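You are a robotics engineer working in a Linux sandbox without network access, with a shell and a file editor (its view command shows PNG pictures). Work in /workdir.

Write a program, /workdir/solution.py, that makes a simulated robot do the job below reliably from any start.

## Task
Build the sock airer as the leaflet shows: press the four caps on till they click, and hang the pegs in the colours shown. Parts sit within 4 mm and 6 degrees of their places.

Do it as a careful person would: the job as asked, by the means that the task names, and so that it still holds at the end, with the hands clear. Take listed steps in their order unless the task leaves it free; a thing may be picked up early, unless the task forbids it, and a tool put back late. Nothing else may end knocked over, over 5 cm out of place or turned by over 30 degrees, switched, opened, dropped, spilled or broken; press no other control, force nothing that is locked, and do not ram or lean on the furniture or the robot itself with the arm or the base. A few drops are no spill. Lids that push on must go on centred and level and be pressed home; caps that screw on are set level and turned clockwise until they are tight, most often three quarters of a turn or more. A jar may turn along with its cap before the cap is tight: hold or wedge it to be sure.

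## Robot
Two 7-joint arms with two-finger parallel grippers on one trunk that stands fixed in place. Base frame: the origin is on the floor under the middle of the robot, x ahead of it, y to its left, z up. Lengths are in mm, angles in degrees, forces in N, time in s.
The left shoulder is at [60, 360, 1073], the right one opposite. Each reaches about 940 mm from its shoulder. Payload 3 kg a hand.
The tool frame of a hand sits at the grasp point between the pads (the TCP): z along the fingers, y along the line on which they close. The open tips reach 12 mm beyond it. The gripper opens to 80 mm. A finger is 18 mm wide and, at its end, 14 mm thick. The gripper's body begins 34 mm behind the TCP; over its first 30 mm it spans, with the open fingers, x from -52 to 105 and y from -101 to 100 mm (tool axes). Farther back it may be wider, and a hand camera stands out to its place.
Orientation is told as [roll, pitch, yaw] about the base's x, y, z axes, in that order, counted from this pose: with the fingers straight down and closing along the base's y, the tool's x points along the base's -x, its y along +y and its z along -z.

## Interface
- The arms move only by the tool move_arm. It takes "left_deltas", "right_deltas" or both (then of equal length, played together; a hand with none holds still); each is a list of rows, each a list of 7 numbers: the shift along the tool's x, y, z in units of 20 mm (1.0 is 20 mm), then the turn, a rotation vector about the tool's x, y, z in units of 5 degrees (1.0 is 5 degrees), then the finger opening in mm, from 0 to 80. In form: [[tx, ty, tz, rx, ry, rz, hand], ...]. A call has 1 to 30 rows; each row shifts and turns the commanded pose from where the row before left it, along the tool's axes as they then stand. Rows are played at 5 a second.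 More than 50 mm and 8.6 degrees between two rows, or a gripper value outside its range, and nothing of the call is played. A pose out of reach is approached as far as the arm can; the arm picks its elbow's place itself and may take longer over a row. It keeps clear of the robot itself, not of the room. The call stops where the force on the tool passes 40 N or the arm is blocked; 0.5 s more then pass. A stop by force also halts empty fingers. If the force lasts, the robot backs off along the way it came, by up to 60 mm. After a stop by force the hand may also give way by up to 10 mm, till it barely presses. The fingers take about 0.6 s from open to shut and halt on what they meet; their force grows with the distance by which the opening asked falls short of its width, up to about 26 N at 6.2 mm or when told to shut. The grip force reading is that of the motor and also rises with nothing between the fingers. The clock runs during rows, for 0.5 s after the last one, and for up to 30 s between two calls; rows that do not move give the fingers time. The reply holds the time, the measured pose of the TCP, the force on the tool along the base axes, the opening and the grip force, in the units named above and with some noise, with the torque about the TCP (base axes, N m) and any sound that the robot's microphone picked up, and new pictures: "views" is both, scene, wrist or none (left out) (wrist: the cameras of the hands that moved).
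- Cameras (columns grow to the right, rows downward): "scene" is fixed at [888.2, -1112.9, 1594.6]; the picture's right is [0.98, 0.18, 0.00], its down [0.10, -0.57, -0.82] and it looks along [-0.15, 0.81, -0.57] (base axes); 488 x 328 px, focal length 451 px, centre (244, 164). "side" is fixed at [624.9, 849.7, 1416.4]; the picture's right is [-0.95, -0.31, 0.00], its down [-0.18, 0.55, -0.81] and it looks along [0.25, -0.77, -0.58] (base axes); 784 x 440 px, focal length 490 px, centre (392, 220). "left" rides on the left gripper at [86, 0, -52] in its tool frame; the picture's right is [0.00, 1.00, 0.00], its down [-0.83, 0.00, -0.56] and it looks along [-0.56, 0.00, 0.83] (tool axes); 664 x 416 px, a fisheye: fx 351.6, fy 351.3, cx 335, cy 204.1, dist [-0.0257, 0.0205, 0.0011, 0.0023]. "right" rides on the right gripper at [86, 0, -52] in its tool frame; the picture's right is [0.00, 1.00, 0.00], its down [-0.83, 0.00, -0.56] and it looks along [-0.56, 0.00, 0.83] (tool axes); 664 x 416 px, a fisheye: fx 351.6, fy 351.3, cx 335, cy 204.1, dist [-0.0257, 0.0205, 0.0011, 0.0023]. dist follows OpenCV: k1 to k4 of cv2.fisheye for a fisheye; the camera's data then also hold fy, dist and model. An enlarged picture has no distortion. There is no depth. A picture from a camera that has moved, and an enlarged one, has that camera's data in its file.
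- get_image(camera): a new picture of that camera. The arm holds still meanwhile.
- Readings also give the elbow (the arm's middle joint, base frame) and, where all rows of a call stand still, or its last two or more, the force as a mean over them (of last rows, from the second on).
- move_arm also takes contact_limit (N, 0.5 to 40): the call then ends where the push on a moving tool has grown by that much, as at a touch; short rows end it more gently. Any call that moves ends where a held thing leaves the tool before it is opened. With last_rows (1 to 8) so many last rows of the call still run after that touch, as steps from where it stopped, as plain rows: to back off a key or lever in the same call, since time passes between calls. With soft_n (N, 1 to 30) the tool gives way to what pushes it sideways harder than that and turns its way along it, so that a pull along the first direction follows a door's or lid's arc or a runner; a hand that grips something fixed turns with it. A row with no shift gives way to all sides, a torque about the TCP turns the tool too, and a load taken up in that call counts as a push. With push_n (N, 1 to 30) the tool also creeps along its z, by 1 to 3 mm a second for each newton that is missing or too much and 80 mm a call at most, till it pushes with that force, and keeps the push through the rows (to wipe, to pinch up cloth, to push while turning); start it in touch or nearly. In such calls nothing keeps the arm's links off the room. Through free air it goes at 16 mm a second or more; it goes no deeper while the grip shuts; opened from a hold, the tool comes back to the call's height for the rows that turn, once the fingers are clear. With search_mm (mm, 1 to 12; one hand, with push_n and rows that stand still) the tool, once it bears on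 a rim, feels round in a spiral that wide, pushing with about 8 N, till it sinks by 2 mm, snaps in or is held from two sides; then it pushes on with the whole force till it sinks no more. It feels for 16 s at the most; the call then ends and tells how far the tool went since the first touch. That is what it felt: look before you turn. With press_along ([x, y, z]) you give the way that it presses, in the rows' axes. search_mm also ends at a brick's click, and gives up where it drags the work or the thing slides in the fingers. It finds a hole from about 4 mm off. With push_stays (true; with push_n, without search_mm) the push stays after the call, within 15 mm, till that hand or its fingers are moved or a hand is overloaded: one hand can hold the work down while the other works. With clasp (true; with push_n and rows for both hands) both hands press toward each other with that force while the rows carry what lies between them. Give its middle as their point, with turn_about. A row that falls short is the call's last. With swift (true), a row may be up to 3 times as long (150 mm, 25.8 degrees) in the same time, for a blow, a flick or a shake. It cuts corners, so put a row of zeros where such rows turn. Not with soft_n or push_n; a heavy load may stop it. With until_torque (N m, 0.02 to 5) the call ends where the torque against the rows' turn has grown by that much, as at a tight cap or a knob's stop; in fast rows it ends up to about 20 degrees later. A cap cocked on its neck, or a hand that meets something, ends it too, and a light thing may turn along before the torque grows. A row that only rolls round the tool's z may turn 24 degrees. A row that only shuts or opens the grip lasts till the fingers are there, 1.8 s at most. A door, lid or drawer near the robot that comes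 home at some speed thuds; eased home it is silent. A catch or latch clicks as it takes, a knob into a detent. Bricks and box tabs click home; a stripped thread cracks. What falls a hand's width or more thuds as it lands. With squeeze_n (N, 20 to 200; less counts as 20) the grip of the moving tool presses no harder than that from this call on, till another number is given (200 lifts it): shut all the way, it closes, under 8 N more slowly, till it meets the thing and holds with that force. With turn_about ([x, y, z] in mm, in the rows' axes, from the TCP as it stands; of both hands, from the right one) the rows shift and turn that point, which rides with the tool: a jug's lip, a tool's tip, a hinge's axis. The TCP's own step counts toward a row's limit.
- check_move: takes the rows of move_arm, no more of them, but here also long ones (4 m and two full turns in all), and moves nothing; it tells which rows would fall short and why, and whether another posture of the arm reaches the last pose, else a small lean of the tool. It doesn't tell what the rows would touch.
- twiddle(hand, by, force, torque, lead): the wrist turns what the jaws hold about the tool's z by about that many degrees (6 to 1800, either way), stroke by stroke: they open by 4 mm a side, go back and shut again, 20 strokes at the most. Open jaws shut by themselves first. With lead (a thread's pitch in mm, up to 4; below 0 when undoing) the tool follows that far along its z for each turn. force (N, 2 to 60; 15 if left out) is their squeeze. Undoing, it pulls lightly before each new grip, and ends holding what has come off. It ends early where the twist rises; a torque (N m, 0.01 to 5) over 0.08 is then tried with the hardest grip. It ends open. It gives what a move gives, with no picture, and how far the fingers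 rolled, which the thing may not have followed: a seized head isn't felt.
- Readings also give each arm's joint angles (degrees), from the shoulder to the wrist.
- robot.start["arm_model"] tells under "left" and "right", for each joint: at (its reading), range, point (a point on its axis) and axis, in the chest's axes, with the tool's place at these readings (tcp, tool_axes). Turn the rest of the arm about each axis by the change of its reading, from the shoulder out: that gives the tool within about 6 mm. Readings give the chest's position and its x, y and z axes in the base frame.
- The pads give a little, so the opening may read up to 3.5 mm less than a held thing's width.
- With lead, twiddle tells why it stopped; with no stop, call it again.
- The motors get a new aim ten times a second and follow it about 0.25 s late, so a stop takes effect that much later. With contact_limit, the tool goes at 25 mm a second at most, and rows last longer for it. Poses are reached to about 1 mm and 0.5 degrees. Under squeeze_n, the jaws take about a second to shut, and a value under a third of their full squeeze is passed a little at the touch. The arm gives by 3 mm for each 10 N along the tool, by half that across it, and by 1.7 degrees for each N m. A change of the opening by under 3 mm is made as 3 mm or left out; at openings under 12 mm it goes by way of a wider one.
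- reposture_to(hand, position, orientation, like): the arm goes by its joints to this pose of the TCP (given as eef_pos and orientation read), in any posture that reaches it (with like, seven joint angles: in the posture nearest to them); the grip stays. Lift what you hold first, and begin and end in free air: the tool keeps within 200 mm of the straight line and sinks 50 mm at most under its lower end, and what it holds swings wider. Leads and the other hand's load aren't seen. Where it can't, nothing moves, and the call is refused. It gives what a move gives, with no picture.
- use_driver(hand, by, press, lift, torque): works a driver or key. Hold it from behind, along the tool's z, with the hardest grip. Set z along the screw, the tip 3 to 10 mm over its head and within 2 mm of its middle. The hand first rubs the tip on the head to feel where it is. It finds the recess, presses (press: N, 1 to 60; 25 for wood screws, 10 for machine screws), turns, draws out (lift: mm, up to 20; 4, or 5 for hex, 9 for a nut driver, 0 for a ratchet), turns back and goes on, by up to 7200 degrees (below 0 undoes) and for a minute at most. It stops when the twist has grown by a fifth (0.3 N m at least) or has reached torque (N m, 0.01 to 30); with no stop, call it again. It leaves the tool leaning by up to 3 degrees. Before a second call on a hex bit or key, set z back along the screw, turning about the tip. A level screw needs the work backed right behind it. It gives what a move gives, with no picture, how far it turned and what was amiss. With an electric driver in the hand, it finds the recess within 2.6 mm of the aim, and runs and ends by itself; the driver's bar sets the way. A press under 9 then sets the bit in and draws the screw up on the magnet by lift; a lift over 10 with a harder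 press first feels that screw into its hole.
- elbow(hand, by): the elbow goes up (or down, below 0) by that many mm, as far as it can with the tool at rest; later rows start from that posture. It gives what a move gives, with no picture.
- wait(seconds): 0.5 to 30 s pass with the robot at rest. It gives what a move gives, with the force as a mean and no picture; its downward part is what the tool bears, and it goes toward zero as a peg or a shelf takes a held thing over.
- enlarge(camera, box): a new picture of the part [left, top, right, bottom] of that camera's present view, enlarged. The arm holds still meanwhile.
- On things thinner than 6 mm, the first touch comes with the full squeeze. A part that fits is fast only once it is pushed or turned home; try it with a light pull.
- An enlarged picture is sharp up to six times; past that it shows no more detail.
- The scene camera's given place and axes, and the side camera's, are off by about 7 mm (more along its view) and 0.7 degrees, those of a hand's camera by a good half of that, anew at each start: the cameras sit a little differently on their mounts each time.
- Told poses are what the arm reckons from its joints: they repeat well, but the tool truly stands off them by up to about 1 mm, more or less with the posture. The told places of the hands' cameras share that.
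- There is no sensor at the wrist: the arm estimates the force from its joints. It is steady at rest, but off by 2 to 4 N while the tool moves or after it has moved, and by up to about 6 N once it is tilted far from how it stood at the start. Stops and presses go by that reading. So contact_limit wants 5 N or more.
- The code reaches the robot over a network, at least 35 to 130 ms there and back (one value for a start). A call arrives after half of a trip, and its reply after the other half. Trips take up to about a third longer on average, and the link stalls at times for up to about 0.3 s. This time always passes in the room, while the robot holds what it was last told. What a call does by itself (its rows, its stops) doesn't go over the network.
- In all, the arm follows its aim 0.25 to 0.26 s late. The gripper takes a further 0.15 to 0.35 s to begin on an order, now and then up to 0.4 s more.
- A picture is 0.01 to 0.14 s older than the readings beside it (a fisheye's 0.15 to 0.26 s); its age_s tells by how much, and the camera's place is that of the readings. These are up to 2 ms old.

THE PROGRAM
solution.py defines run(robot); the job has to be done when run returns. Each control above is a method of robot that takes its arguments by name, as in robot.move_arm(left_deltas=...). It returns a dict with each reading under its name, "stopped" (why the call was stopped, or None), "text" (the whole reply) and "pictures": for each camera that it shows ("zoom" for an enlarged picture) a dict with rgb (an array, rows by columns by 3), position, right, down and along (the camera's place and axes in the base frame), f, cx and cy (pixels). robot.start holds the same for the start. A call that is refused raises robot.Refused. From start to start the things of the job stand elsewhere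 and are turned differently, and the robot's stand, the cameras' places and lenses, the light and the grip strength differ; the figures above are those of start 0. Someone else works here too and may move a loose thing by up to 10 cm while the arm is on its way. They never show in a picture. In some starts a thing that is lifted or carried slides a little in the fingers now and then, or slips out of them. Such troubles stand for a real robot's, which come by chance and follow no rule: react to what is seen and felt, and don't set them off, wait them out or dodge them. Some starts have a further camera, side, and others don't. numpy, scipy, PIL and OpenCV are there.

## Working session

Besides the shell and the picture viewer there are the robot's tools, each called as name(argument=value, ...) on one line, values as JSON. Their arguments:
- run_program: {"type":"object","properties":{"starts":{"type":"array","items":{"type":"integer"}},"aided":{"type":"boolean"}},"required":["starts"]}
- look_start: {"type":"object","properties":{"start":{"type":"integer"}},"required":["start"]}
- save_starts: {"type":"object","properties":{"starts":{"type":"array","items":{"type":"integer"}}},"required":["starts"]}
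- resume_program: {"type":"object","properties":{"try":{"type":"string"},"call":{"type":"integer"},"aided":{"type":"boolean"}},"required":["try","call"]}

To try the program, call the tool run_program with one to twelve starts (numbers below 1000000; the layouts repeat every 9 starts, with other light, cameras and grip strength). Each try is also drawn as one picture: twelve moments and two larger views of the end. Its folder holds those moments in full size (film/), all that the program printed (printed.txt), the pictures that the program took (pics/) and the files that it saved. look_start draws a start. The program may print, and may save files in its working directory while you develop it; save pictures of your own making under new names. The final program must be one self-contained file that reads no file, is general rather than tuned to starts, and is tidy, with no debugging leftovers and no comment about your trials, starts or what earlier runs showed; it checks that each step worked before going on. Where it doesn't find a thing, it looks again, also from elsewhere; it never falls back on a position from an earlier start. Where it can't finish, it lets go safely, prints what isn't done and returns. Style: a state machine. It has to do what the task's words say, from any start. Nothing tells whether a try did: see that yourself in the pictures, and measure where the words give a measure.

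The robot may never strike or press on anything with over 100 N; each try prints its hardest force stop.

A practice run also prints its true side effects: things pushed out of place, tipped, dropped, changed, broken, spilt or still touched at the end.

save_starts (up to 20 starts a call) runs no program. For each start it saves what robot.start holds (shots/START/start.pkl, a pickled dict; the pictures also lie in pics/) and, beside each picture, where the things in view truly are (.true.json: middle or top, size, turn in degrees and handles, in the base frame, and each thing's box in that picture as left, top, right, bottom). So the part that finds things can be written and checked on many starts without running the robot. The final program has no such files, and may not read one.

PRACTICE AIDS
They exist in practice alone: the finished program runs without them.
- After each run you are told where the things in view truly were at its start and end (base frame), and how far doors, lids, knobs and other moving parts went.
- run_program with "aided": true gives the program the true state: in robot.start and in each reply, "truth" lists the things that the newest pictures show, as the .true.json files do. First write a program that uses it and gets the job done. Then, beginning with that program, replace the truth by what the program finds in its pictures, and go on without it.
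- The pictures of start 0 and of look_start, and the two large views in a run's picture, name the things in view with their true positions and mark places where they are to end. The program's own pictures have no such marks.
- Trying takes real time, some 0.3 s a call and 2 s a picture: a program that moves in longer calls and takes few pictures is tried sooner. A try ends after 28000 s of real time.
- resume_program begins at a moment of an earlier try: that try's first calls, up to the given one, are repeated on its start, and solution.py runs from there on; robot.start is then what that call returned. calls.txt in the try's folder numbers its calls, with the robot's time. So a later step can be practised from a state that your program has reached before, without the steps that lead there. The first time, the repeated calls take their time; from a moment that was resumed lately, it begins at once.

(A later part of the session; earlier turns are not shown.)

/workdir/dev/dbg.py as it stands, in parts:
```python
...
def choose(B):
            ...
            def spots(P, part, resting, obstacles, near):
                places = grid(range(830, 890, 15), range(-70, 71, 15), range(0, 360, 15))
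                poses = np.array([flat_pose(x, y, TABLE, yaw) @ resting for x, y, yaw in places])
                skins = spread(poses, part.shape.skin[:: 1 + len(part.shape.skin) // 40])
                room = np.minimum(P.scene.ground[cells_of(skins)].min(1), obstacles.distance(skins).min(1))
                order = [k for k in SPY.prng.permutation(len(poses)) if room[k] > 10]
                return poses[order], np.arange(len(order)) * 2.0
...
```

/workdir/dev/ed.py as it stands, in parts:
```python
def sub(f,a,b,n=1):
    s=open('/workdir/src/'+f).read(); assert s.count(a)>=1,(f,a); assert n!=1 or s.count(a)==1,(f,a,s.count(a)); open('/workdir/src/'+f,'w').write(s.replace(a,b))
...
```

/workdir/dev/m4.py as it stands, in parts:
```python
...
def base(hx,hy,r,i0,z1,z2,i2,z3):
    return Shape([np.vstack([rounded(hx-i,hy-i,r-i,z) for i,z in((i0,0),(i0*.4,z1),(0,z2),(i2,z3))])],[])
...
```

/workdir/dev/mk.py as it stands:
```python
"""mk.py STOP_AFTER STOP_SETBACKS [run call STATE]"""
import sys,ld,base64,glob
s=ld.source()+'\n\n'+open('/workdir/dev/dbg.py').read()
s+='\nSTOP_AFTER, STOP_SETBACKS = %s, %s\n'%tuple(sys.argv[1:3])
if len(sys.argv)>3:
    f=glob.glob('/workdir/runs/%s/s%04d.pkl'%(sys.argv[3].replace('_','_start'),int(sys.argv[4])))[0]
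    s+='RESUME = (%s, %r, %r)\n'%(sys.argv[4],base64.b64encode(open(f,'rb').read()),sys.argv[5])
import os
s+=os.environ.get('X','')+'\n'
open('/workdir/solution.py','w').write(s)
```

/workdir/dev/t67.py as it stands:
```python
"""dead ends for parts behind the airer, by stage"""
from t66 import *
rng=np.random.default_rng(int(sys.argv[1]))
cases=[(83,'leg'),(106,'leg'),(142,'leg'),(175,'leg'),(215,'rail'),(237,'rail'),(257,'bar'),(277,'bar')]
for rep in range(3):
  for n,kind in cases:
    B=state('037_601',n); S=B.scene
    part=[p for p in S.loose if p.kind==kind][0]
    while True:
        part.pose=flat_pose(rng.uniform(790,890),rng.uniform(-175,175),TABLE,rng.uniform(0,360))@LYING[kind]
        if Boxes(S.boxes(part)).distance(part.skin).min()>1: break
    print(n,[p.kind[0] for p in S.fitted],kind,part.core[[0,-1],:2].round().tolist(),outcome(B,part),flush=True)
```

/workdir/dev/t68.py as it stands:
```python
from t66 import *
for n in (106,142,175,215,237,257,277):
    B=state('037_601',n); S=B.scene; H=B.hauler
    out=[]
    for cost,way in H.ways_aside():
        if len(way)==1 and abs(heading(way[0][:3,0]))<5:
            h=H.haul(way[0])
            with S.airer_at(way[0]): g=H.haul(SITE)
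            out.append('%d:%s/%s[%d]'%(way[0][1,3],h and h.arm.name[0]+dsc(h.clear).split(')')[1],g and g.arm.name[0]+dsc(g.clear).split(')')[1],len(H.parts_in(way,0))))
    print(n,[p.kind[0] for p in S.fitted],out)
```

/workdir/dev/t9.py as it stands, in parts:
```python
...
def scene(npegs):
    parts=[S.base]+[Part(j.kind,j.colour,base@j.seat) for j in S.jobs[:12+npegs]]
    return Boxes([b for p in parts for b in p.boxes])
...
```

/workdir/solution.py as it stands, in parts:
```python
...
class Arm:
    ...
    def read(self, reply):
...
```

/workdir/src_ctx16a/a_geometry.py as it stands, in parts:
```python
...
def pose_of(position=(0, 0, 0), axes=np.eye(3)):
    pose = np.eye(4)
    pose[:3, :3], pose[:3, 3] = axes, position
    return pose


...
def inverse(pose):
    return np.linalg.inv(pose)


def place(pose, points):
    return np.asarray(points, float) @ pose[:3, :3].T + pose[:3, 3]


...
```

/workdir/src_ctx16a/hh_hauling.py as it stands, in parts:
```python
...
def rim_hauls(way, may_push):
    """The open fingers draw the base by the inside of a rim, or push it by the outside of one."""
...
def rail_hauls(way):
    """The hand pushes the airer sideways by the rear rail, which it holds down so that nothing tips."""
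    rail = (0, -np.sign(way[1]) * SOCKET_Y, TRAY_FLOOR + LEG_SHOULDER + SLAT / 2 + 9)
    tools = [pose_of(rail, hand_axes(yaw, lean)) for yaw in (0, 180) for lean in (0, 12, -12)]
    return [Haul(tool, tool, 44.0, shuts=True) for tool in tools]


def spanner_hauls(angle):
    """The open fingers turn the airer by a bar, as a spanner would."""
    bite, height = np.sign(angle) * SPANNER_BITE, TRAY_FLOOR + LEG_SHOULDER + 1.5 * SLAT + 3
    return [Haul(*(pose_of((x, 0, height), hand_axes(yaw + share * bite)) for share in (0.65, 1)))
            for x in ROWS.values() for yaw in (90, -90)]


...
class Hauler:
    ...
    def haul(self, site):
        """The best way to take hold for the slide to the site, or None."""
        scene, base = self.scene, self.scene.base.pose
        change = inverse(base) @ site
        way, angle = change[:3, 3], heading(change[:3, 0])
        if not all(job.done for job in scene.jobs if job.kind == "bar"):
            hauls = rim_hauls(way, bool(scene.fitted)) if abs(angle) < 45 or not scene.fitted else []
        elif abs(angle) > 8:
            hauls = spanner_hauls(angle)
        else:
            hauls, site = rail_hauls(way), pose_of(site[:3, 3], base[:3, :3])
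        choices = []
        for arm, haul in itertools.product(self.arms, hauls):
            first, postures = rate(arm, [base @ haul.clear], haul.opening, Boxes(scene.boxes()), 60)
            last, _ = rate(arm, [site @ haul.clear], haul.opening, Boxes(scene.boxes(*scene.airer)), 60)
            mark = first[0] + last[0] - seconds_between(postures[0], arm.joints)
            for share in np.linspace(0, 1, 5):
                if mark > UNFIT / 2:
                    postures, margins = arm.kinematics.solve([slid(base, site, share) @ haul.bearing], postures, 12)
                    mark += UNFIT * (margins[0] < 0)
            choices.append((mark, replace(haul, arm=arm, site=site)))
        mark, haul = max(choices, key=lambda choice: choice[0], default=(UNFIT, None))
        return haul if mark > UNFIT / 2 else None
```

```bash
cd /workdir/dev; for r in 700 602 604 606; do echo == $r; grep -E "PLANT|PLAN |HAUL|WAY|TROUBLE|FALLEN" ../runs/047_start$r/log.txt | cut -c1-110 | awk '/PLANT/{p=1} p' | head -30; done
```

```text
== 700
  PLANT leg [857.4 -37.4]
  PLAN left leg (823,192) y3 l-9 -> SPOT (724,473) y-60 l-10 m60 o28/28 cpu 4s
  PLAN left leg (724,473) y-60 l39 -> far right leg (754,-126) y0 l-49 m60 o28/28 cpu 2s
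  PLAN left leg (834,265) y-6 l-10 -> SPOT (724,473) y-60 l-10 m60 o28/28 cpu 3s
  TROUBLE the leg has slipped from the left hand
  PLAN left leg (806,391) y-26 l0 -> SPOT (724,473) y-60 l0 m61 o28/28 cpu 2s
  PLAN left leg (724,473) y-60 l39 -> near right leg (616,-117) y-90 l-50 m61 o28/28 cpu 1s
  PLAN left leg (824,310) y3 l0 -> SPOT (780,333) y-120 l0 m59 o28/28 cpu 2s
  PLAN left leg (780,333) y-120 l39 -> far left leg (763,138) y-90 l-49 m61 o28/28 cpu 0s
  PLAN left rail (603,258) y-86 l0 -> SPOT (700,455) y0 l0 m62 o34/34 cpu 66s
  PLAN left rail (666,291) y-94 l0 -> SPOT (700,385) y0 l0 m61 o34/34 cpu 61s
  PLAN right peg (764,-417) y-135 l59 -> SPOT (629,-329) y-30 l-26 m53 o32/32 cpu 34s
  FALLEN peg purple [ 663.5 -349.9  748.2] axis [-86.  51.   6.] 
  PLAN right peg (770,-329) y89 l-50 -> SPOT (609,-383) y120 l36 m54 o32/32 cpu 4s
  TROUBLE the peg is not where it was
  FALLEN peg purple [ 663.7 -350.3  748.2] axis [-86.  51.   6.] 
  HAUL right [689.4   2.1] 0 -> [688. 143.] 0 cpu 45
  FALLEN peg purple [ 663.8 -350.2  748.2] axis [-85.  52.   6.] 
  PLAN left leg (832,58) y104 l34 -> SPOT (776,525) y180 l34 m48 o28/28 cpu 1s
  TROUBLE the leg has slipped from the left hand
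  FALLEN peg purple [ 663.6 -350.1  748.2] axis [-85.  52.   6.] 
  PLAN left leg (831,58) y104 l34 -> SPOT (776,525) y180 l34 m48 o28/28 cpu 1s
  HAUL left [688.4 143.4] 0 -> [688.   3.] 0 cpu 2
  FALLEN peg purple [ 663.7 -350.2  748.2] axis [-85.  52.   6.] 
  PLAN left leg (801,525) y179 l34 -> near left leg (616,140) y-89 l-55 m59 o28/28 cpu 0s
== 602
  PLANT leg [857.4 -37.4]
  PLAN left leg (798,323) y-3 l0 -> SPOT (724,438) y-60 l0 m60 o28/28 cpu 2s
  PLAN left leg (724,438) y-60 l39 -> far right leg (751,-124) y0 l-50 m60 o28/28 cpu 2s
  PLAN left leg (791,270) y0 l0 -> SPOT (770,364) y89 l0 m60 o28/28 cpu 2s
  PLAN left leg (770,364) y89 l39 -> near right leg (613,-118) y-89 l-49 m60 o28/28 cpu 0s
  PLAN left leg (807,209) y0 l0 -> SPOT (770,294) y89 l0 m59 o28/28 cpu 2s
  PLAN left leg (770,294) y89 l39 -> far left leg (760,138) y-90 l-49 m59 o28/28 cpu 0s
  WAY left 4 [833.1  11.1 773.9] stroke [ 0.1 -0.5 -0. ] out [840.8  14.2 786.2] cost 5.1 outcome [830.1  64.5
  WAY left 6 [816.6 149.3 758.7] stroke [0. 0. 0.] out [823.5 146.1 785.3] cost 1.9 outcome [808.3  60.6 748. 
  PLAN left leg (816,149) y84 l45 -> SPOT (760,322) y120 l45 m30 o44/28 cpu 4s
  PLAN left leg (812,227) y119 l40 -> near left leg (606,136) y-89 l-50 m59 o28/28 cpu 0s
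== 604
  PLANT leg [857.4 -37.4]
  PLAN left leg (831,59) y104 l39 -> SPOT (846,315) y180 l39 m53 o28/28 cpu 1s
  PLAN left leg (861,315) y180 l39 -> far right leg (753,-122) y0 l-50 m58 o28/28 cpu 2s
  PLAN left leg (804,388) y-5 l0 -> SPOT (770,441) y-90 l0 m59 o28/28 cpu 2s
  PLAN left leg (770,441) y-90 l39 -> near right leg (615,-112) y-90 l-50 m61 o28/28 cpu 1s
  PLAN left leg (784,258) y0 l0 -> SPOT (770,431) y-90 l0 m53 o28/28 cpu 2s
  PLAN left leg (770,406) y-90 l39 -> far left leg (765,140) y-90 l-50 m61 o28/28 cpu 1s
  PLAN left leg (837,220) y-176 l9 -> SPOT (770,309) y-90 l10 m56 o28/28 cpu 2s
  PLAN left leg (770,294) y89 l39 -> near left leg (617,141) y-90 l-50 m58 o28/28 cpu 1s
== 606
  PLANT leg [857.4 -52.4]
  PLAN left leg (831,44) y104 l39 -> SPOT (810,493) y-150 l39 m52 o28/28 cpu 1s
  PLAN left leg (823,500) y-150 l39 -> far right leg (750,-128) y0 l-49 m59 o28/28 cpu 2s
  PLAN left leg (793,372) y-4 l0 -> SPOT (770,399) y89 l0 m60 o28/28 cpu 3s
  PLAN left leg (770,399) y89 l39 -> near right leg (613,-118) y-90 l-49 m60 o28/28 cpu 1s
  PLAN left leg (823,259) y0 l-9 -> SPOT (770,391) y-90 l-10 m46 o22/28 cpu 3s
  PLAN left leg (770,406) y-90 l39 -> far left leg (760,137) y-89 l-50 m61 o28/28 cpu 1s
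  PLAN left leg (814,223) y177 l0 -> SPOT (770,309) y-90 l0 m52 o28/28 cpu 2s
  PLAN left leg (770,294) y89 l39 -> near left leg (613,137) y-89 l-50 m58 o28/28 cpu 0s
```

```bash
cd /workdir/dev; export OMP_NUM_THREADS=1; cp -r ../src ../src_ctx16b; cat > /tmp/e.py <<'EOF'
from ed import *
sub('hh_hauling.py','''        if not all(job.done for job in scene.jobs if job.kind == "bar"):
            hauls = rim_hauls(way, bool(scene.fitted)) if abs(angle) < 45 or not scene.fitted else []
        elif abs(angle) > 8:
            hauls = spanner_hauls(angle)
        else:
            hauls, site = rail_hauls(way), pose_of(site[:3, 3], base[:3, :3])
''','''        rails = [place(inverse(base), part.centre) for part in scene.fitted if part.kind == "rail"]
        if abs(angle) <= 8 and any(rail[1] * way[1] < 0 for rail in rails):
            hauls, site = rail_hauls(way), pose_of(site[:3, 3], base[:3, :3])
        elif all(job.done for job in scene.jobs if job.kind == "bar"):
            hauls = spanner_hauls(angle)
        else:
            hauls = rim_hauls(way, bool(scene.fitted)) if abs(angle) < 45 or not scene.fitted else []
''')
EOF
PYTHONPATH=.:$PYTHONPATH python3 /tmp/e.py; sed -i 's/for n in (106,142,175,215,237,257,277)/for n in (215,237,257,277)/' t68.py; timeout 500 python3 t68.py | cut -c1-400
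sed 's/^cases=.*/cases=[(237,"rail"),(257,"bar"),(277,"bar")]/; s/range(3)/range(4)/' t67.py > t67b.py; (timeout 330 python3 t67b.py 1 > /tmp/t67_1.log 2>&1 &); timeout 330 python3 t67b.py 2 > /tmp/t67_2.log 2>&1; cut -c1-200 /tmp/t67_1.log /tmp/t67_2.log
```

```text
215 ['l', 'l', 'l', 'l'] ['-67:l y-89 l-19/None[1]', '73:r y89 l-19/l y90 l29[2]', '143:r y89 l-19/l y90 l29[2]', '213:r y89 l-19/l y90 l29[2]', '283:r y89 l-19/l y90 l29[2]', '353:r y-90 l29/l y90 l29[2]']
237 ['l', 'l', 'l', 'l', 'r'] ['-67:l y-89 l-29/r y0 l-12[1]', '73:l y180 l12/l y-89 l-29[1]', '143:l y180 l12/l y-89 l-29[1]', '213:l y180 l12/l y-89 l-29[1]', '283:l y180 l12/l y90 l29[1]', '353:l y180 l12/l y90 l29[1]']
257 ['l', 'l', 'l', 'l', 'r', 'r'] ['-67:l y0 l0/r y0 l-12[1]', '73:l y0 l-12/l y0 l12[0]', '143:l y0 l-12/l y0 l12[0]', '213:l y0 l-12/l y0 l0[0]', '283:l y0 l-12/l y0 l12[0]', '353:l y0 l-12/l y0 l12[0]']
277 ['l', 'l', 'l', 'l', 'r', 'r', 'b'] ['-67:l y0 l-12/r y0 l12[1]', '73:r y180 l12/l y0 l-12[0]', '143:r y180 l12/l y0 l-12[0]', '213:r y180 l12/l y0 l-12[0]', '283:l y0 l-12/l y0 l-12[0]', '353:l y0 l-12/l y0 l-12[0]']
237 ['l', 'l', 'l', 'l', 'r'] rail [[953.0, -102.0], [816.0, -30.0]] FISH (823,-30,758) y140 l26 5s
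257 ['l', 'l', 'l', 'l', 'r', 'r'] bar [[865.0, -19.0], [781.0, 221.0]] REACH left bar (783,214,755) y-70 l-14 -> SPOT (631,340,755) y-29 l-14 m41 o38/38 2s
277 ['l', 'l', 'l', 'l', 'r', 'r', 'b'] bar [[810.0, 44.0], [811.0, -210.0]] REACH right peg (766,-285,828) y59 l-50 -> SPOT (685,-491,757) y-60 l36 m53 o32/32 6s
237 ['l', 'l', 'l', 'l', 'r'] rail [[961.0, 99.0], [811.0, 59.0]] FISH (817,58,755) y-129 l37 3s
257 ['l', 'l', 'l', 'l', 'r', 'r'] bar [[932.0, -46.0], [751.0, -223.0]] REACH right peg (811,-283,828) y30 l-50 -> SPOT (728,-595,757) y180 l36 m44 o32/32 7s
277 ['l', 'l', 'l', 'l', 'r', 'r', 'b'] bar [[839.0, 131.0], [843.0, -123.0]] MOVE_BASE 43s
237 ['l', 'l', 'l', 'l', 'r'] rail [[844.0, -35.0], [894.0, -181.0]] REACH right peg (811,-283,828) y30 l-50 -> SPOT (644,-316,757) y-120 l36 m45 o32/32 6s
257 ['l', 'l', 'l', 'l', 'r', 'r'] bar [[887.0, -7.0], [837.0, 242.0]] REACH left bar (838,235,755) y-78 l-14 -> SPOT (631,340,755) y-29 l-14 m41 o38/38 1s
277 ['l', 'l', 'l', 'l', 'r', 'r', 'b'] bar [[940.0, 242.0], [805.0, 28.0]] MOVE_BASE 33s
237 ['l', 'l', 'l', 'l', 'r'] rail [[838.0, -84.0], [908.0, -222.0]] MOVE_BASE 52s
257 ['l', 'l', 'l', 'l', 'r', 'r'] bar [[830.0, 164.0], [924.0, -72.0]] REACH right peg (763,-419,827) y-135 l59 -> SPOT (728,-560,757) y0 l-26 m54 o32/32 47s
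237 ['l', 'l', 'l', 'l', 'r'] rail [[821.0, -232.0], [797.0, -79.0]] REACH right peg (811,-283,828) y30 l-50 -> SPOT (644,-316,757) y-120 l36 m45 o32/32 5s
257 ['l', 'l', 'l', 'l', 'r', 'r'] bar [[905.0, 279.0], [802.0, 48.0]] REACH left bar (863,186,756) y115 l40 -> SPOT (748,302,756) y-150 l40 m40 o73/38 1s
277 ['l', 'l', 'l', 'l', 'r', 'r', 'b'] bar [[821.0, 262.0], [861.0, 12.0]] REACH left bar (825,235,755) y-80 l-14 -> SPOT (670,280,755) y0 l-14 m46 o38/38 2s
237 ['l', 'l', 'l', 'l', 'r'] rail [[798.0, -185.0], [921.0, -90.0]] REACH right peg (811,-283,828) y30 l-50 -> SPOT (644,-316,757) y-120 l36 m45 o32/32 6s
257 ['l', 'l', 'l', 'l', 'r', 'r'] bar [[918.0, 118.0], [828.0, -119.0]] MOVE_BASE 52s
277 ['l', 'l', 'l', 'l', 'r', 'r', 'b'] bar [[771.0, 248.0], [900.0, 30.0]] REACH left bar (774,242,755) y-59 l-14 -> SPOT (650,280,755) y0 l-14 m45 o38/38 2s
237 ['l', 'l', 'l', 'l', 'r'] rail [[841.0, -105.0], [892.0, 41.0]] MOVE_BASE 62s
257 ['l', 'l', 'l', 'l', 'r', 'r'] bar [[822.0, 37.0], [859.0, 288.0]] REACH left bar (844,187,756) y106 l40 -> SPOT (748,302,756) y-150 l40 m44 o49/38 1s
277 ['l', 'l', 'l', 'l', 'r', 'r', 'b'] bar [[792.0, 273.0], [847.0, 26.0]] REACH left bar (798,247,755) y-77 l-14 -> SPOT (670,280,755) y0 l-14 m47 o38/38 1s
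237 ['l', 'l', 'l', 'l', 'r'] rail [[800.0, -164.0], [945.0, -109.0]] MOVE_BASE 53s
257 ['l', 'l', 'l', 'l', 'r', 'r'] bar [[941.0, -134.0], [835.0, 96.0]] MOVE_BASE 89s
277 ['l', 'l', 'l', 'l', 'r', 'r', 'b'] bar [[846.0, 251.0], [915.0, 6.0]] REACH left bar (847,243,755) y-74 l-14 -> SPOT (650,280,755) y0 l-14 m39 o38/38 2s
```

```bash
cd /workdir/dev; sed -i 's/range(830, 890, 15), range(-70, 71, 15)/range(830, 890, 15), range(-55, 56, 15)/' dbg.py; X="PLANTS=[('bar',7),('bar',6),('rail',5),('rail',5),('bar',7)]; SEED=2" python3 mk.py 8 9; python3 -c "
import ast;ast.parse(open('/workdir/solution.py').read())"
```

```text
(no output)
```

run_program(starts=[700,602,604,605], aided=true)

```text
start 700: the program ran to its end; ended at 3114 s after 894 calls; force stops 1, the hardest at 49 N; side effects: none; picture: runs/048_start700/film.png
truly, at the start (base frame, mm): teal airer base middle [855.0, -3.0, 758.0], turned -81.0 degrees; white airer leg middle [847.0, 194.0, 748.0], turned -87.0 degrees; white airer leg middle [856.0, 263.0, 748.0], turned -97.0 degrees; white airer leg middle [846.0, 312.0, 748.0], turned -87.0 degrees; white airer leg middle [824.0, 386.0, 748.0], turned -83.0 degrees; grey end rail middle [604.0, 259.0, 746.0], turned 4.0 degrees; wooden peg bar middle [617.0, -67.0, 746.0], turned -88.0 degrees; grey end rail middle [667.0, 292.0, 746.0], turned -5.0 degrees; wooden peg bar middle [703.0, 44.0, 746.0], turned -89.0 degrees; red dolly peg middle [818.0, -323.0, 786.0], turned -91.0 degrees; red dolly peg middle [770.0, -368.0, 786.0], turned -91.0 degrees; yellow dolly peg middle [771.0, -278.0, 786.0], turned -91.0 degrees; yellow dolly peg middle [817.0, -413.0, 786.0], turned -91.0 degrees; purple dolly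 peg middle [769.0, -413.0, 786.0], turned -91.0 degrees; purple dolly peg middle [819.0, -278.0, 786.0], turned -91.0 degrees; blue dolly peg middle [818.0, -368.0, 786.0], turned -91.0 degrees
truly, at the end (base frame, mm): teal airer base middle [688.0, 137.0, 758.0], turned -87.0 degrees; white airer leg middle [621.0, 5.0, 852.0], turned -177.0 degrees; white airer leg middle [754.0, 268.0, 852.0], turned -177.0 degrees; white airer leg middle [608.0, 261.0, 852.0], turned 93.0 degrees; white airer leg middle [767.0, 12.0, 852.0], turned -87.0 degrees; grey end rail middle [681.0, 264.0, 926.0], turned 93.0 degrees; wooden peg bar middle [920.0, -112.0, 746.0], turned -175.0 degrees; grey end rail middle [694.0, 9.0, 926.0], turned -87.0 degrees; wooden peg bar middle [739.0, -478.0, 746.0], turned 175.0 degrees; red dolly peg middle [874.0, -561.0, 748.0], turned 124.0 degrees; red dolly peg middle [641.0, -265.0, 748.0], turned -40.0 degrees; yellow dolly peg middle [725.0, -546.0, 748.0], turned 150.0 degrees; yellow dolly peg middle [630.0, -210.0, 748.0], turned 83.0 degrees; purple dolly peg middle [630.0, -561.0, 748.0], turned -152.0 degrees; purple dolly peg middle [770.0, -596.0, 748.0], turned 87.0 degrees; blue dolly peg middle [668.0, -382.0, 748.0], turned 5.0 degrees
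plant ('bar', 6)
#220 Setback in ALIGN: the leg has slipped from the left hand
#330 Setback in LAY_DOWN: the peg has slipped from the right hand
#558 Setback in NUDGE: the right hand is hemmed in
#576 Setback in NUDGE: the right hand is hemmed in
#593 Setback in NUDGE: the right hand is hemmed in
#616 Setback in NUDGE: the right hand is hemmed in
#642 Setback in NUDGE: the right hand is hemmed in
Not done: far bar, near bar, far left cap, far right cap, near left cap, near right cap, purple peg 1 of the far bar, purple peg 2 of the far bar, blue peg 3 of the far bar, blue peg 4 of the far bar, red peg 1 of the near bar, red peg 2 of the near bar, yellow peg 3 of the near bar, yellow peg 4 of the near bar

start 602: the program ran to its end; ended at 506 s after 287 calls; force stops 0; side effects: none; picture: runs/048_start602/film.png
truly, at the start (base frame, mm): teal airer base middle [857.0, 19.0, 758.0], turned -77.0 degrees; white airer leg middle [830.0, 210.0, 748.0], turned -90.0 degrees; white airer leg middle [814.0, 272.0, 748.0], turned -89.0 degrees; white airer leg middle [821.0, 322.0, 748.0], turned -93.0 degrees; white airer leg middle [822.0, 394.0, 748.0], turned -85.0 degrees; grey end rail middle [624.0, 257.0, 746.0], turned -2.0 degrees; wooden peg bar middle [633.0, -105.0, 746.0], turned -89.0 degrees; grey end rail middle [667.0, 275.0, 746.0], turned -2.0 degrees; wooden peg bar middle [681.0, -27.0, 746.0], turned -88.0 degrees; red dolly peg middle [833.0, -236.0, 786.0], turned -83.0 degrees; red dolly peg middle [791.0, -286.0, 786.0], turned -83.0 degrees; yellow dolly peg middle [780.0, -197.0, 786.0], turned -83.0 degrees; yellow dolly peg middle [844.0, -325.0, 786.0], turned -83.0 degrees; purple dolly peg middle [797.0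, -331.0, 786.0], turned -83.0 degrees; purple dolly peg middle [828.0, -191.0, 786.0], turned -83.0 degrees; blue dolly peg middle [839.0, -281.0, 786.0], turned -83.0 degrees
truly, at the end (base frame, mm): teal airer base middle [687.0, 0.0, 758.0], turned -90.0 degrees; white airer leg middle [760.0, 128.0, 852.0], turned 180.0 degrees; white airer leg middle [614.0, 128.0, 852.0], turned 180.0 degrees; white airer leg middle [614.0, -128.0, 852.0], turned 180.0 degrees; white airer leg middle [760.0, -128.0, 852.0], turned -90.0 degrees; grey end rail middle [687.0, 128.0, 926.0], turned -90.0 degrees; wooden peg bar middle [760.0, 1.0, 938.0], turned -90.0 degrees; grey end rail middle [686.0, -128.0, 926.0], turned -89.0 degrees; wooden peg bar middle [614.0, -1.0, 938.0], turned -90.0 degrees; red dolly peg middle [833.0, -236.0, 786.0], turned -83.0 degrees; red dolly peg middle [791.0, -286.0, 786.0], turned -83.0 degrees; yellow dolly peg middle [780.0, -197.0, 786.0], turned -83.0 degrees; yellow dolly peg middle [844.0, -325.0, 786.0], turned -83.0 degrees; purple dolly peg middle [797.0, -331.0, 786.0], turned -83.0 degrees; purple dolly peg middle [828.0, -191.0, 786.0], turned -83.0 degrees; blue dolly peg middle [839.0, -281.0, 786.0], turned -83.0 degrees
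plant ('bar', 6)
halted at 287

start 604: the program ran to its end; ended at 804 s after 390 calls; force stops 0; side effects: none; picture: runs/048_start604/film.png
truly, at the start (base frame, mm): teal airer base middle [848.0, 16.0, 758.0], turned -102.0 degrees; white airer leg middle [843.0, 221.0, 748.0], turned -87.0 degrees; white airer leg middle [830.0, 260.0, 748.0], turned -90.0 degrees; white airer leg middle [818.0, 305.0, 748.0], turned -86.0 degrees; white airer leg middle [825.0, 387.0, 748.0], turned -95.0 degrees; grey end rail middle [625.0, 284.0, 746.0], turned -2.0 degrees; wooden peg bar middle [640.0, -95.0, 746.0], turned -93.0 degrees; grey end rail middle [678.0, 301.0, 746.0], turned 0.0 degrees; wooden peg bar middle [687.0, 0.0, 746.0], turned -90.0 degrees; red dolly peg middle [875.0, -291.0, 786.0], turned -104.0 degrees; red dolly peg middle [818.0, -323.0, 786.0], turned -104.0 degrees; yellow dolly peg middle [839.0, -236.0, 786.0], turned -104.0 degrees; yellow dolly peg middle [854.0, -378.0, 786.0], turned -104.0 degrees; purple dolly peg middle [807.0, -367.0, 786.0], turned -104.0 degrees; purple dolly peg middle [886.0, -247.0, 786.0], turned -104.0 degrees; blue dolly peg middle [864.0, -335.0, 786.0], turned -104.0 degrees
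truly, at the end (base frame, mm): teal airer base middle [689.0, 11.0, 758.0], turned -89.0 degrees; white airer leg middle [614.0, 138.0, 852.0], turned -179.0 degrees; white airer leg middle [760.0, 140.0, 852.0], turned -179.0 degrees; white airer leg middle [764.0, -116.0, 852.0], turned -89.0 degrees; white airer leg middle [618.0, -118.0, 852.0], turned -179.0 degrees; grey end rail middle [687.0, 139.0, 926.0], turned -89.0 degrees; wooden peg bar middle [616.0, 10.0, 938.0], turned -89.0 degrees; grey end rail middle [690.0, -116.0, 926.0], turned -89.0 degrees; wooden peg bar middle [762.0, 12.0, 938.0], turned -89.0 degrees; red dolly peg middle [875.0, -290.0, 786.0], turned -104.0 degrees; red dolly peg middle [817.0, -323.0, 786.0], turned -104.0 degrees; yellow dolly peg middle [839.0, -235.0, 786.0], turned -104.0 degrees; yellow dolly peg middle [853.0, -378.0, 786.0], turned -104.0 degrees; purple dolly peg middle [807.0, -366.0, 786.0], turned -104.0 degrees; purple dolly peg middle [886.0, -247.0, 786.0], turned -104.0 degrees; blue dolly peg middle [864.0, -334.0, 786.0], turned -104.0 degrees
plant ('bar', 7)
#125 Setback in GRASP: the leg has slipped from the left hand
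halted at 390

start 605: the program ran to its end; ended at 830 s after 398 calls; force stops 0; side effects: none; picture: runs/048_start605/film.png
truly, at the start (base frame, mm): teal airer base middle [852.0, -5.0, 758.0], turned -76.0 degrees; white airer leg middle [897.0, 195.0, 748.0], turned -89.0 degrees; white airer leg middle [872.0, 241.0, 748.0], turned -85.0 degrees; white airer leg middle [845.0, 289.0, 748.0], turned -93.0 degrees; white airer leg middle [840.0, 361.0, 748.0], turned -95.0 degrees; grey end rail middle [611.0, 296.0, 746.0], turned 6.0 degrees; wooden peg bar middle [636.0, -65.0, 746.0], turned -88.0 degrees; grey end rail middle [672.0, 313.0, 746.0], turned -7.0 degrees; wooden peg bar middle [688.0, 15.0, 746.0], turned -92.0 degrees; red dolly peg middle [829.0, -309.0, 786.0], turned -88.0 degrees; red dolly peg middle [783.0, -356.0, 786.0], turned -88.0 degrees; yellow dolly peg middle [780.0, -266.0, 786.0], turned -88.0 degrees; yellow dolly peg middle [833.0, -399.0, 786.0], turned -88.0 degrees; purple dolly peg middle [785.0, -401.0, 786.0], turned -88.0 degrees; purple dolly peg middle [827.0, -264.0, 786.0], turned -88.0 degrees; blue dolly peg middle [831.0, -354.0, 786.0], turned -88.0 degrees
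truly, at the end (base frame, mm): teal airer base middle [687.0, 3.0, 758.0], turned -90.0 degrees; white airer leg middle [614.0, 131.0, 852.0], turned -180.0 degrees; white airer leg middle [759.0, 131.0, 852.0], turned -180.0 degrees; white airer leg middle [614.0, -125.0, 852.0], turned -180.0 degrees; white airer leg middle [759.0, -125.0, 852.0], turned -90.0 degrees; grey end rail middle [686.0, 131.0, 926.0], turned -90.0 degrees; wooden peg bar middle [614.0, 3.0, 938.0], turned -90.0 degrees; grey end rail middle [686.0, -125.0, 926.0], turned -90.0 degrees; wooden peg bar middle [758.0, 3.0, 938.0], turned -90.0 degrees; red dolly peg middle [829.0, -309.0, 786.0], turned -88.0 degrees; red dolly peg middle [783.0, -356.0, 786.0], turned -88.0 degrees; yellow dolly peg middle [780.0, -266.0, 786.0], turned -88.0 degrees; yellow dolly peg middle [833.0, -399.0, 786.0], turned -88.0 degrees; purple dolly peg middle [785.0, -401.0, 786.0], turned -88.0 degrees; purple dolly peg middle [827.0, -264.0, 786.0], turned -88.0 degrees; blue dolly peg middle [831.0, -354.0, 786.0], turned -88.0 degrees
plant ('rail', 5)
#309 Setback in GRASP: the rail has slipped from the left hand
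halted at 398
```

```bash
cd /workdir/dev; grep -E "PLANT|PLAN |HAUL|WAY|TROUBLE|STOPPED|END" ../runs/048_start700/log.txt | cut -c1-190 | awk '/PLANT/{p=1} p' | grep -vE "PLAN left (leg|rail)"; for r in 602 604 605; do echo == $r; grep -E "PLANT|HAUL|WAY|TROUBLE|END" ../runs/048_start$r/log.txt | cut -c1-110; done
```

```text
  PLANT bar [845. -55.]
  PLAN right cap (829,-220) y119 l30 -> SPOT (630,-245) y-135 l30 m59 o32/32 cpu 5s
   #220 t=415 l  [718.3, 315.1, 832.7] F [0.4, 0.6, 1.6] w 0.0 STOPPED stopped in row 4 (left hand): the held thing left the tool; the commanded pose is now the measured one HEARD thud
  TROUBLE the leg has slipped from the left hand
  PLAN right peg (812,-281) y30 l-50 -> SPOT (728,-595) y180 l36 m44 o32/32 cpu 7s
  PLAN right peg (766,-284) y59 l-50 -> SPOT (628,-580) y-150 l36 m51 o32/32 cpu 7s
   #330 t=669 r  [630.6, -577.7, 800.7] F [1.5, 0.4, 2.2] w 0.0 STOPPED stopped in row 14 (right hand): the held thing left the tool; the commanded pose is now the measured one 
  TROUBLE the peg has slipped from the right hand
  HAUL left [688.9  -0.4] 0 -> [688.  73.] 0 cpu 54
  PLAN right peg (763,-416) y30 l-50 -> SPOT (650,-596) y-60 l36 m53 o32/32 cpu 6s
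  PLAN right peg (814,-361) y-60 l-50 -> SPOT (700,-426) y-90 l36 m51 o32/32 cpu 5s
  PLAN right peg (765,-372) y-135 l59 -> SPOT (644,-315) y59 l-26 m53 o32/32 cpu 6s
  PLAN right peg (770,-329) y89 l-50 -> SPOT (609,-348) y120 l36 m54 o32/32 cpu 6s
  PLAN right peg (813,-318) y135 l59 -> SPOT (839,-580) y29 l-26 m53 o32/32 cpu 5s
  PLAN right peg (814,-418) y-120 l59 -> SPOT (588,-210) y0 l-26 m47 o32/32 cpu 5s
  WAY right 4 [ 817.7 -153.9  769.8] stroke [-16.4 -57.5  -0. ] out [ 819.3 -148.2  786.4] cost 0.5 outcome [ 831.9 -105.4  746. ] [27. 96.  0.] cpu 18
  WAY right 5 [ 848.  -157.7  756.8] stroke [-69.4  -4.7   0. ] out [ 860.6 -160.   771.4] cost -0.5 outcome [ 786.5 -110.   746. ] [44. 90.  0.] cpu 43
  WAY right 5 [ 700.9 -223.4  756.5] stroke [38.9 46.2  0. ] out [ 706.8 -231.6  772.9] cost 0.6 outcome [825.6 -58.1 746. ] [64. 77. -0.] cpu 25
  TROUBLE the right hand is hemmed in
  WAY right 4 [ 700.7 -222.3  757. ] stroke [30.8 40.1  0. ] out [ 701.2 -229.3  772.1] cost 0.1 outcome [819.2 -63.1 746. ] [63. 77.  0.] cpu 28
   #573 t=1608 r 10 [704.6, -226.3, 789.1] F [4.0, 2.8, 5.0] w 9.9 STOPPED stopped in row 3 (right hand): the force on the tool passed its limit at 49 N (the readings are from after the stop
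  TROUBLE the right hand is hemmed in
  WAY right 5 [ 704.4 -225.9  756.4] stroke [26. 41.  0.] out [ 714.  -227.6  777.1] cost -0.3 outcome [814.4 -64.2 746. ] [64. 77. -0.] cpu 29
  TROUBLE the right hand is hemmed in
  WAY right 6 [ 703.8 -219.5  755.5] stroke [35.2 42.8  0. ] out [ 695.7 -228.1  777.1] cost 0.6 outcome [825.4 -58.1 746. ] [64. 77. -0.] cpu 26
  TROUBLE the right hand is hemmed in
  WAY right 6 [ 726.9 -109.7  769.1] stroke [-113.   -24.5    0. ] out [ 730.9 -140.3  780.2] cost 2.2 outcome [ 711.6 -115.6  746. ] [98. 21. -0.] cpu 21
  TROUBLE the right hand is hemmed in
  WAY right 5 [ 730.1 -116.8  769.9] stroke [-106.   -22.9    0. ] out [ 729.3 -130.7  782.7] cost 3.6 outcome [ 718.5 -114.1  746. ] [98. 21. -0.] cpu 14
  HAUL left [687.2  60.7] 1 -> [688. 143.] 1 cpu 39
  WAY right 4 [ 712.7 -146.7  754.5] stroke [ 3.  40.7  0. ] out [ 720.5 -159.   768.4] cost -1.0 outcome [828.8 -76.7 746. ] [100.  10.  -0.] cpu 28
  WAY right 5 [ 716.2 -107.9  758.4] stroke [-20.9  33.8   0. ] out [ 720.5 -118.2  773.6] cost 0.1 outcome [811.2 -64.5 746. ] [100.  -7.  -0.] cpu 21
  WAY right 4 [ 854.3 -104.9  756.2] stroke [-16.7  27.6   0. ] out [ 850.4 -110.1  769.8] cost -0.2 outcome [815.4 -58.2 746. ] [100.   4.  -0.] cpu 25
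  WAY right 7 [655.6 -63.6 757.4] stroke [50.8  9.9  0. ] out [635.5 -61.1 786.4] cost 0.9 outcome [851.1 -42.7 746. ] [100.   9.  -0.] cpu 22
  WAY right 4 [775.8 -53.3 769.1] stroke [-51.4  -3.6   0. ] out [779.8 -52.5 783.6] cost 2.0 outcome [808.6 -47.9 746. ] [100.   7.  -0.] cpu 17
  WAY right 4 [715.4 -59.3 769.1] stroke [-89.6  -6.3   0. ] out [716.8 -57.3 780.6] cost 1.3 outcome [725.7 -53.5 746. ] [100.   7.  -0.] cpu 23
  WAY right 4 [572.3 -71.2 756.8] stroke [54.4 -3.6  0. ] out [560.9 -72.3 771.8] cost -0.6 outcome [771.9 -57.5 746. ] [100.   7.  -0.] cpu 25
  WAY right 4 [625.4 -76.3 755.9] stroke [44.1  5.7  0. ] out [613.1 -73.5 771. ] cost -0.0 outcome [811.9 -47.7 746. ] [100.   9.  -0.] cpu 23
  WAY right 5 [804.1 -22.  758.4] stroke [  9.7 -66.    0. ] out [817.6 -20.  776.7] cost 0.0 outcome [830.6 -99.3 746. ] [99. 14. -0.] cpu 17
  WAY right 5 [ 718.1 -107.5  756. ] stroke [-12.9  43.4   0. ] out [ 719.3 -104.9  776.5] cost 0.4 outcome [824.7 -60.7 746. ] [ 99. -14.  -0.] cpu 25
  WAY right 4 [804.1 -46.8 757.3] stroke [  5.7 -53.9   0. ] out [797.  -43.  771.5] cost -0.5 outcome [ 840.  -113.5  746. ] [100.   9.  -0.] cpu 22
  WAY right 4 [ 683.9 -142.3  757.6] stroke [82.5  3.3  0. ] out [ 671.3 -140.6  773.2] cost -0.1 outcome [ 910.4 -117.5  746. ] [100.   6.  -0.] cpu 33
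END t=3114 calls 894 cpu 2571 rss 402
== 602
  HAUL right [856.   18.6] 13 -> [688.   3.] 0 cpu 2
END t=506 calls 287 cpu 75 rss 247
== 604
  HAUL right [848.3  15.7] -12 -> [688.   3.] 0 cpu 2
  PLANT bar [845. -55.]
  TROUBLE the leg has slipped from the left hand
  HAUL right [689.6  10. ] 0 -> [688.  73.] 0 cpu 60
  HAUL left [688.6  62.9] 0 -> [688.   3.] 0 cpu 1
END t=804 calls 390 cpu 198 rss 331
== 605
  HAUL right [853.2  -5.9] 14 -> [688.   3.] 0 cpu 2
  PLANT rail [830.  35.]
  HAUL left [686.5  -5.1] 0 -> [688. 143.] 0 cpu 53
  HAUL left [685.3 135.4] 1 -> [688.   3.] 0 cpu 1
  TROUBLE the rail has slipped from the left hand
END t=830 calls 398 cpu 234 rss 341
```

```bash
cd /workdir; cat src/hi_fishing.py | sed -n 1,255p
```

```text
# --------------------------------------------------------------------------
# Fishing a part out of a tight place
# --------------------------------------------------------------------------

PALM = pose_of(-70 * UP)
JAW_OPENINGS = (44, 80)
DRAG_GAP = 3.0       # between the finger tips and a part that they are about to press on


@dataclass
class Touches:
    """Tool poses from which the fingers would shift a part, and its poses once they have."""
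    opening: float
    tools: np.ndarray
    strokes: np.ndarray      # how the hand moves meanwhile
    outcomes: np.ndarray
    costs: np.ndarray
    presses: bool = False    # the finger tips come down on the part before the stroke

    def only(self, which):
        return replace(self, tools=self.tools[which], strokes=self.strokes[which], outcomes=self.outcomes[which],
                       costs=self.costs[which])

    @property
    def worth(self):
        return np.exp(-self.costs).sum()


@dataclass
class Catch:
    """An arm, one touch on a part, and the way from it out to free air."""
    arm: Arm
    part: Part
    touch: Touches
    way_out: list

    def room_from(self, other):
        return hand_room(np.array(self.way_out), self.touch.opening, Boxes(other.boxes)).min()


def poses_of(positions, axes=np.eye(3)):
    poses = np.tile(np.eye(4), (len(positions), 1, 1))
    poses[:, :3, :3], poses[:, :3, 3] = axes, positions
    return poses


def swivels(points, angles, shifts):
    """The motions that turn things about these points, and then shift them."""
    turns = Rotation.from_rotvec(np.outer(angles, UP), degrees=True).as_matrix()
    return poses_of(points + shifts, turns) @ poses_of(-points)


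def fingers_at(part, pose, spots, yaws, chance):
    """Tool poses at spots on a part's axis, at any lean, with the tips below the axis; the lower, the surer."""
    deepest = place(LAID_DOWN[part.kind][0], spots)[:, 2] + 1
    leans, sinks = chance.uniform(-28, 58, len(spots)), chance.uniform(TIP_GAP + 2, deepest)
    axes = Rotation.from_euler("ZY", np.c_[yaws, leans], degrees=True).as_matrix() @ FINGERS_DOWN
    offsets = np.outer(tip_reach(leans) - sinks, UP) - axes[:, :, 2] * (6, 6, 0)
    return poses_of(place(pose, spots) + offsets, axes), 0.3 * np.clip(7 - sinks, 0, None)


def random_pinches(part, opening, chance, count):
    """The jaws may shut askew and off centre: they gather the part up as they shut."""
    skews, asides = chance.uniform(-1, 1, (2, count)) * [[55], [opening / 2 - 12]]
    if part.kind == "cap":
        pose, spots = pose_of(part.centre - CAP_HEIGHT / 2 * UP), np.tile(part.shape.centre, (count, 1))
        in_line, skews = chance.uniform(0, 360, count), 0 * skews
    else:
        pose = part.pose @ part.levelling @ twists(part.kind, part.pose)[0]
        spots = chance.choice(part.shape.core[2:-1], count)
        in_line = heading(pose[:3, part.shape.axis]) + chance.choice((0, 180), count)
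    tools, costs = fingers_at(part, pose, spots, in_line, chance)
    jaws = swivels(tools[:, :3, 3], skews, 0)[:, :3, :3] @ tools[:, :3, 1:2]
    motions = swivels(place(pose, spots), skews, asides[:, None] * jaws[..., 0])
    costs += np.abs(skews) / 25 + np.abs(asides) / 12
    return Touches(opening, motions @ tools, np.zeros((count, 3)), motions @ pose, costs)


def random_nudges(part, chance, count):
    """The shut fingers push the part at its side or at an end, and it swings as it slides."""
    shape, is_cap = part.shape, part.kind == "cap"
    at_end, from_last = chance.random((2, count)) < [[0.3 * (not is_cap)], [0.5]]
    slants = chance.uniform(-1, 1, count) * np.where(at_end, 8, 90 if is_cap else 45)
    headings = heading(part.pose[:3, shape.axis]) + 180 * from_last + 90 * ~at_end + slants
    ways = np.c_[np.cos(np.radians(headings)), np.sin(np.radians(headings)), np.zeros(count)]
    spots = shape.core[np.where(at_end, -1 * from_last, chance.integers(0, len(shape.core), count))]
    spots = np.tile(shape.centre, (count, 1)) if is_cap else spots
    yaws = headings + 90 * chance.integers(0, 4, count) + chance.uniform(-1, 1, count) * np.where(at_end, 12, 45)
    tools, costs = fingers_at(part, part.pose, spots, yaws, chance)
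    lengths, run_ups, asides = chance.uniform((15, 0, -10), (70, 14, 10), (count, 3)).T
    lengths *= 1 + at_end
    tools = shifted(tools, (asides * at_end)[:, None] * np.cross(ways, UP) - (18 + run_ups[:, None]) * ways)
    points, outcomes = place(part.pose, spots), np.tile(part.pose, (count, 1, 1))
    for step in [lengths[:, None] * ways / 6] * 6:
        levers = points - spread(outcomes, shape.centre[None])[:, 0]
        swings = np.cross(levers, step)[:, 2] / (np.sum(levers ** 2, axis=1) + (0.4 * shape.length) ** 2)
        points, outcomes = points + step, swivels(points, np.degrees(swings) * ~at_end, step) @ outcomes
    return Touches(0, tools, (lengths + run_ups)[:, None] * ways, outcomes, costs + lengths / 100)


def random_drags(part, chance, count):
    """The shut fingers press on a flat part and draw it lengthwise, which needs no room beside it."""
    lengthwise = part.pose[:3, part.shape.axis]
    tops = chance.choice(part.core[1:15], count) + (part.centre[2] - TABLE + DRAG_GAP) * UP
    yaws, leans, asides, lengths = chance.uniform((0, -28, -9, -140), (360, 58, 9, 140), (count, 4)).T
    axes = Rotation.from_euler("ZY", np.c_[yaws, leans], degrees=True).as_matrix() @ FINGERS_DOWN
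    edges = TIP * axes[:, :, 2] - FINGER_HALF * axes[:, :, 0] * np.sign(axes[:, 2:, 0])
    tools = poses_of(tops - edges + np.outer(asides, np.cross(lengthwise, UP)), axes)
    strokes = np.outer(lengths, lengthwise)
    costs = 1.5 + np.abs(asides) / 6 + np.abs(lengths) / 200
    return Touches(0, tools, strokes, poses_of(strokes) @ part.pose, costs, presses=True)


class Angler:
    """Finds pinches on a part, and ways to them, among all that stands there but the ignored parts."""

    def __init__(self, scene, part, ignored=()):
        self.scene, self.part, self.ignored = scene, part, ignored
        others = scene.boxes(part, *ignored)
        self.others, self.obstacles = Boxes(others), Boxes(others + part.boxes)
        # The part touches what it lies on, so its bulk is taken a little less than it is.
        self.bulk = np.vstack([balls(points, min(ball_room(place(part.pose, points), 0, self.others), radius) - 2)
                               for points, radius in ((part.shape.skin, 0), (part.shape.core, 5.5))])
        self.chance = np.random.default_rng()

    def touches(self, count):
        """The sets of touches for which there is room."""
        for opening in JAW_OPENINGS:
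            pinches = random_pinches(self.part, opening, self.chance, count)
            pinches = pinches.only(self.has_room(pinches.outcomes))
            for jaws in map(finger_balls, np.linspace(opening, 10, 4)):
                pinches = pinches.only(ball_room(spread(pinches.tools, jaws[:, :3]), jaws[:, 3], self.others) > 0.5)
            yield pinches.only(hand_room(pinches.tools, opening, self.obstacles) > 0.8)

    def has_room(self, poses):
        return ball_room(spread(poses, self.bulk[:, :3]), self.bulk[:, 3], self.others) > 0.8

    def has_way(self, poses):
        """Whether the part gets to these poses without passing through anything."""
        core, shares = self.part.core, np.linspace(0.1, 0.9, 9)[:, None, None, None]
        rooms = self.others.distance(core + shares * (spread(poses, self.part.shape.core) - core))
        return rooms.min((0, 2)) > min(self.others.distance(core).min(), 5.5) - 3

    def room(self, tools, touches):
        """The clearance of the hand at these poses, with the part that each touch has put in it."""
        held = spread(tools @ inverse(touches.tools) @ touches.outcomes, self.bulk[:, :3])
        return np.minimum(hand_room(tools, touches.opening, self.obstacles),
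                          ball_room(held, self.bulk[:, 3], self.others))

    def reaches(self, arm, tools, guess=None):
        """Which of these poses the arm can take, and its postures there."""
        if not len(tools):
            return np.zeros(0, bool), np.zeros((0, 7))
        postures, margins = arm.kinematics.solve(tools, guess, 16 if guess is None else 4)
        return (margins > 0) & (arm_room(arm, postures, self.obstacles) > 0), postures

    def prospects(self, arms, count=4000):
        """Each arm with the touches that it can reach; the best first."""
        found = []
        for touches in self.touches(count):
            touches = touches.only(slice(count // 12))
            touches = touches.only(self.has_way(touches.outcomes))
            for arm in arms:
                reached, postures = self.reaches(arm, touches.tools)
                if touches.strokes.any():
                    reached &= self.reaches(arm, shifted(touches.tools, touches.strokes), postures)[0]
                if reached.any():
                    found.append((arm, touches.only(reached)))
        return sorted(found, key=lambda item: -item[1].worth)

    def promising(self, arms):
        return self.prospects(arms)

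    def catch(self, arms):
        for arm, touches in self.promising(arms):
            root, way = self.wriggle(arm, touches)
            if way:
                touch = touches.only([root])
                return Catch(arm, self.part, touch, [shifted(way[0], touch.strokes[0])] + self.smoothed(way, touch))
        return None

    def wriggle(self, arm, touches, rounds=90, brood=300):
        """Grows a tree of small steps from the touches till one gets to where the hand can rise freely."""
        chance, poses = self.chance, touches.tools
        roots, parents = np.arange(len(poses)), np.full(len(poses), -1)
        rooms, postures = self.room(poses, touches), self.reaches(arm, poses)[1]
        for _ in range(rounds):
            palms = (poses @ PALM)[:, :3, 3]
            _, cells, crowds = np.unique(np.c_[palms // 15, poses[:, :2, 1] // 0.12], axis=0,
                                         return_inverse=True, return_counts=True)
            outward = np.linalg.norm((palms - self.scene.base.centre)[:, :2], axis=1)
            odds = np.exp(outward / 25 + np.minimum(rooms, 8) / 4 - touches.costs[roots]) / crowds[cells.ravel()] ** 2
            picked = chance.choice(len(poses), brood, p=odds / odds.sum())
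            turns = Rotation.from_rotvec(chance.uniform(-2.5, 2.5, (brood, 3)), degrees=True).as_matrix()
            steps = poses_of(chance.uniform(-8, 8, (brood, 3)) * chance.choice((0.4, 1), (brood, 1)), turns)
            new = poses[picked] @ PALM @ steps @ inverse(PALM)
            new_rooms = self.room(new, touches.only(roots[picked]))
            keep = np.flatnonzero(new_rooms > np.minimum(rooms[picked], 3))
            reached, new_postures = self.reaches(arm, new[keep], postures[picked[keep]])
            keep = keep[reached]
            free = len(poses) + np.flatnonzero(new_rooms[keep] > 15)
            poses, postures = np.vstack([poses, new[keep]]), np.vstack([postures, new_postures[reached]])
            rooms = np.r_[rooms, new_rooms[keep]]
            roots, parents = np.r_[roots, roots[picked[keep]]], np.r_[parents, picked[keep]]
            for rise in range(20, 260, 20):
                free = free[self.room(raised(poses[free], rise), touches.only(roots[free])) > 15]
            if len(free):
                chain = [min(free, key=lambda k: touches.costs[roots[k]])]
                while parents[chain[0]] >= 0:
                    chain.insert(0, parents[chain[0]])
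                return chain[0], list(poses[chain])
        return None, None

    def smoothed(self, way, touch):
        for _, k in itertools.product(range(8), range(1, len(way) - 1)):
            middle = between(way[k - 1], way[k + 1], 0.5)
            before, after = self.room(np.array([way[k], middle]), touch)
            way[k] = middle if after >= min(before, 6) else way[k]
        return way


class Nudger(Angler):
    """Finds nudges that bring a part to where it can be pinched."""

    def touches(self, count):
        is_flat = self.part.kind in ("leg", "rail", "bar") and not self.part.askew
        for sample in (random_nudges, random_drags)[:1 + is_flat]:
            nudges = sample(self.part, self.chance, 3 * count)
            nudges = nudges.only(self.has_room(nudges.outcomes))
            nudges = nudges.only(self.scene.ground[cells_of(spread(nudges.outcomes, self.part.shape.core))].min(1) > 5)
            nudges = nudges.only(self.room(nudges.tools, nudges) > 1.5)
            for share in np.linspace(1, 0, 10, endpoint=False):
                tools = raised(shifted(nudges.tools, share * nudges.strokes), -(DRAG_GAP + 1) * nudges.presses)
                nudges = nudges.only(hand_room(tools, 0, self.others) > 1)
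            yield nudges

    def room(self, tools, touches):
        return hand_room(tools, 0, self.obstacles)

    def promising(self, arms):
        """Of each arm's best nudges, those after which a hand can reach a pinch."""
        found = []
        for arm, nudges in self.prospects(arms):
            nudges = nudges.only(np.argsort(nudges.costs - np.linalg.norm(nudges.strokes, axis=1) / 50)[:30])
            anglers = (Angler(self.scene, replace(self.part, pose=pose), [self.part, *self.ignored])
                       for pose in nudges.outcomes)
            worths = np.array([sum(touches.worth for _, touches in angler.prospects(arms, 800)) for angler in anglers])
            if worths.any():
                costs = nudges.costs - np.log(np.clip(worths, 1e-3, 4))
                found.append((arm, replace(nudges, costs=costs).only((worths > 0) & (costs < costs.min() + 1.5))))
        return sorted(found, key=lambda item: item[1].costs.min())
```

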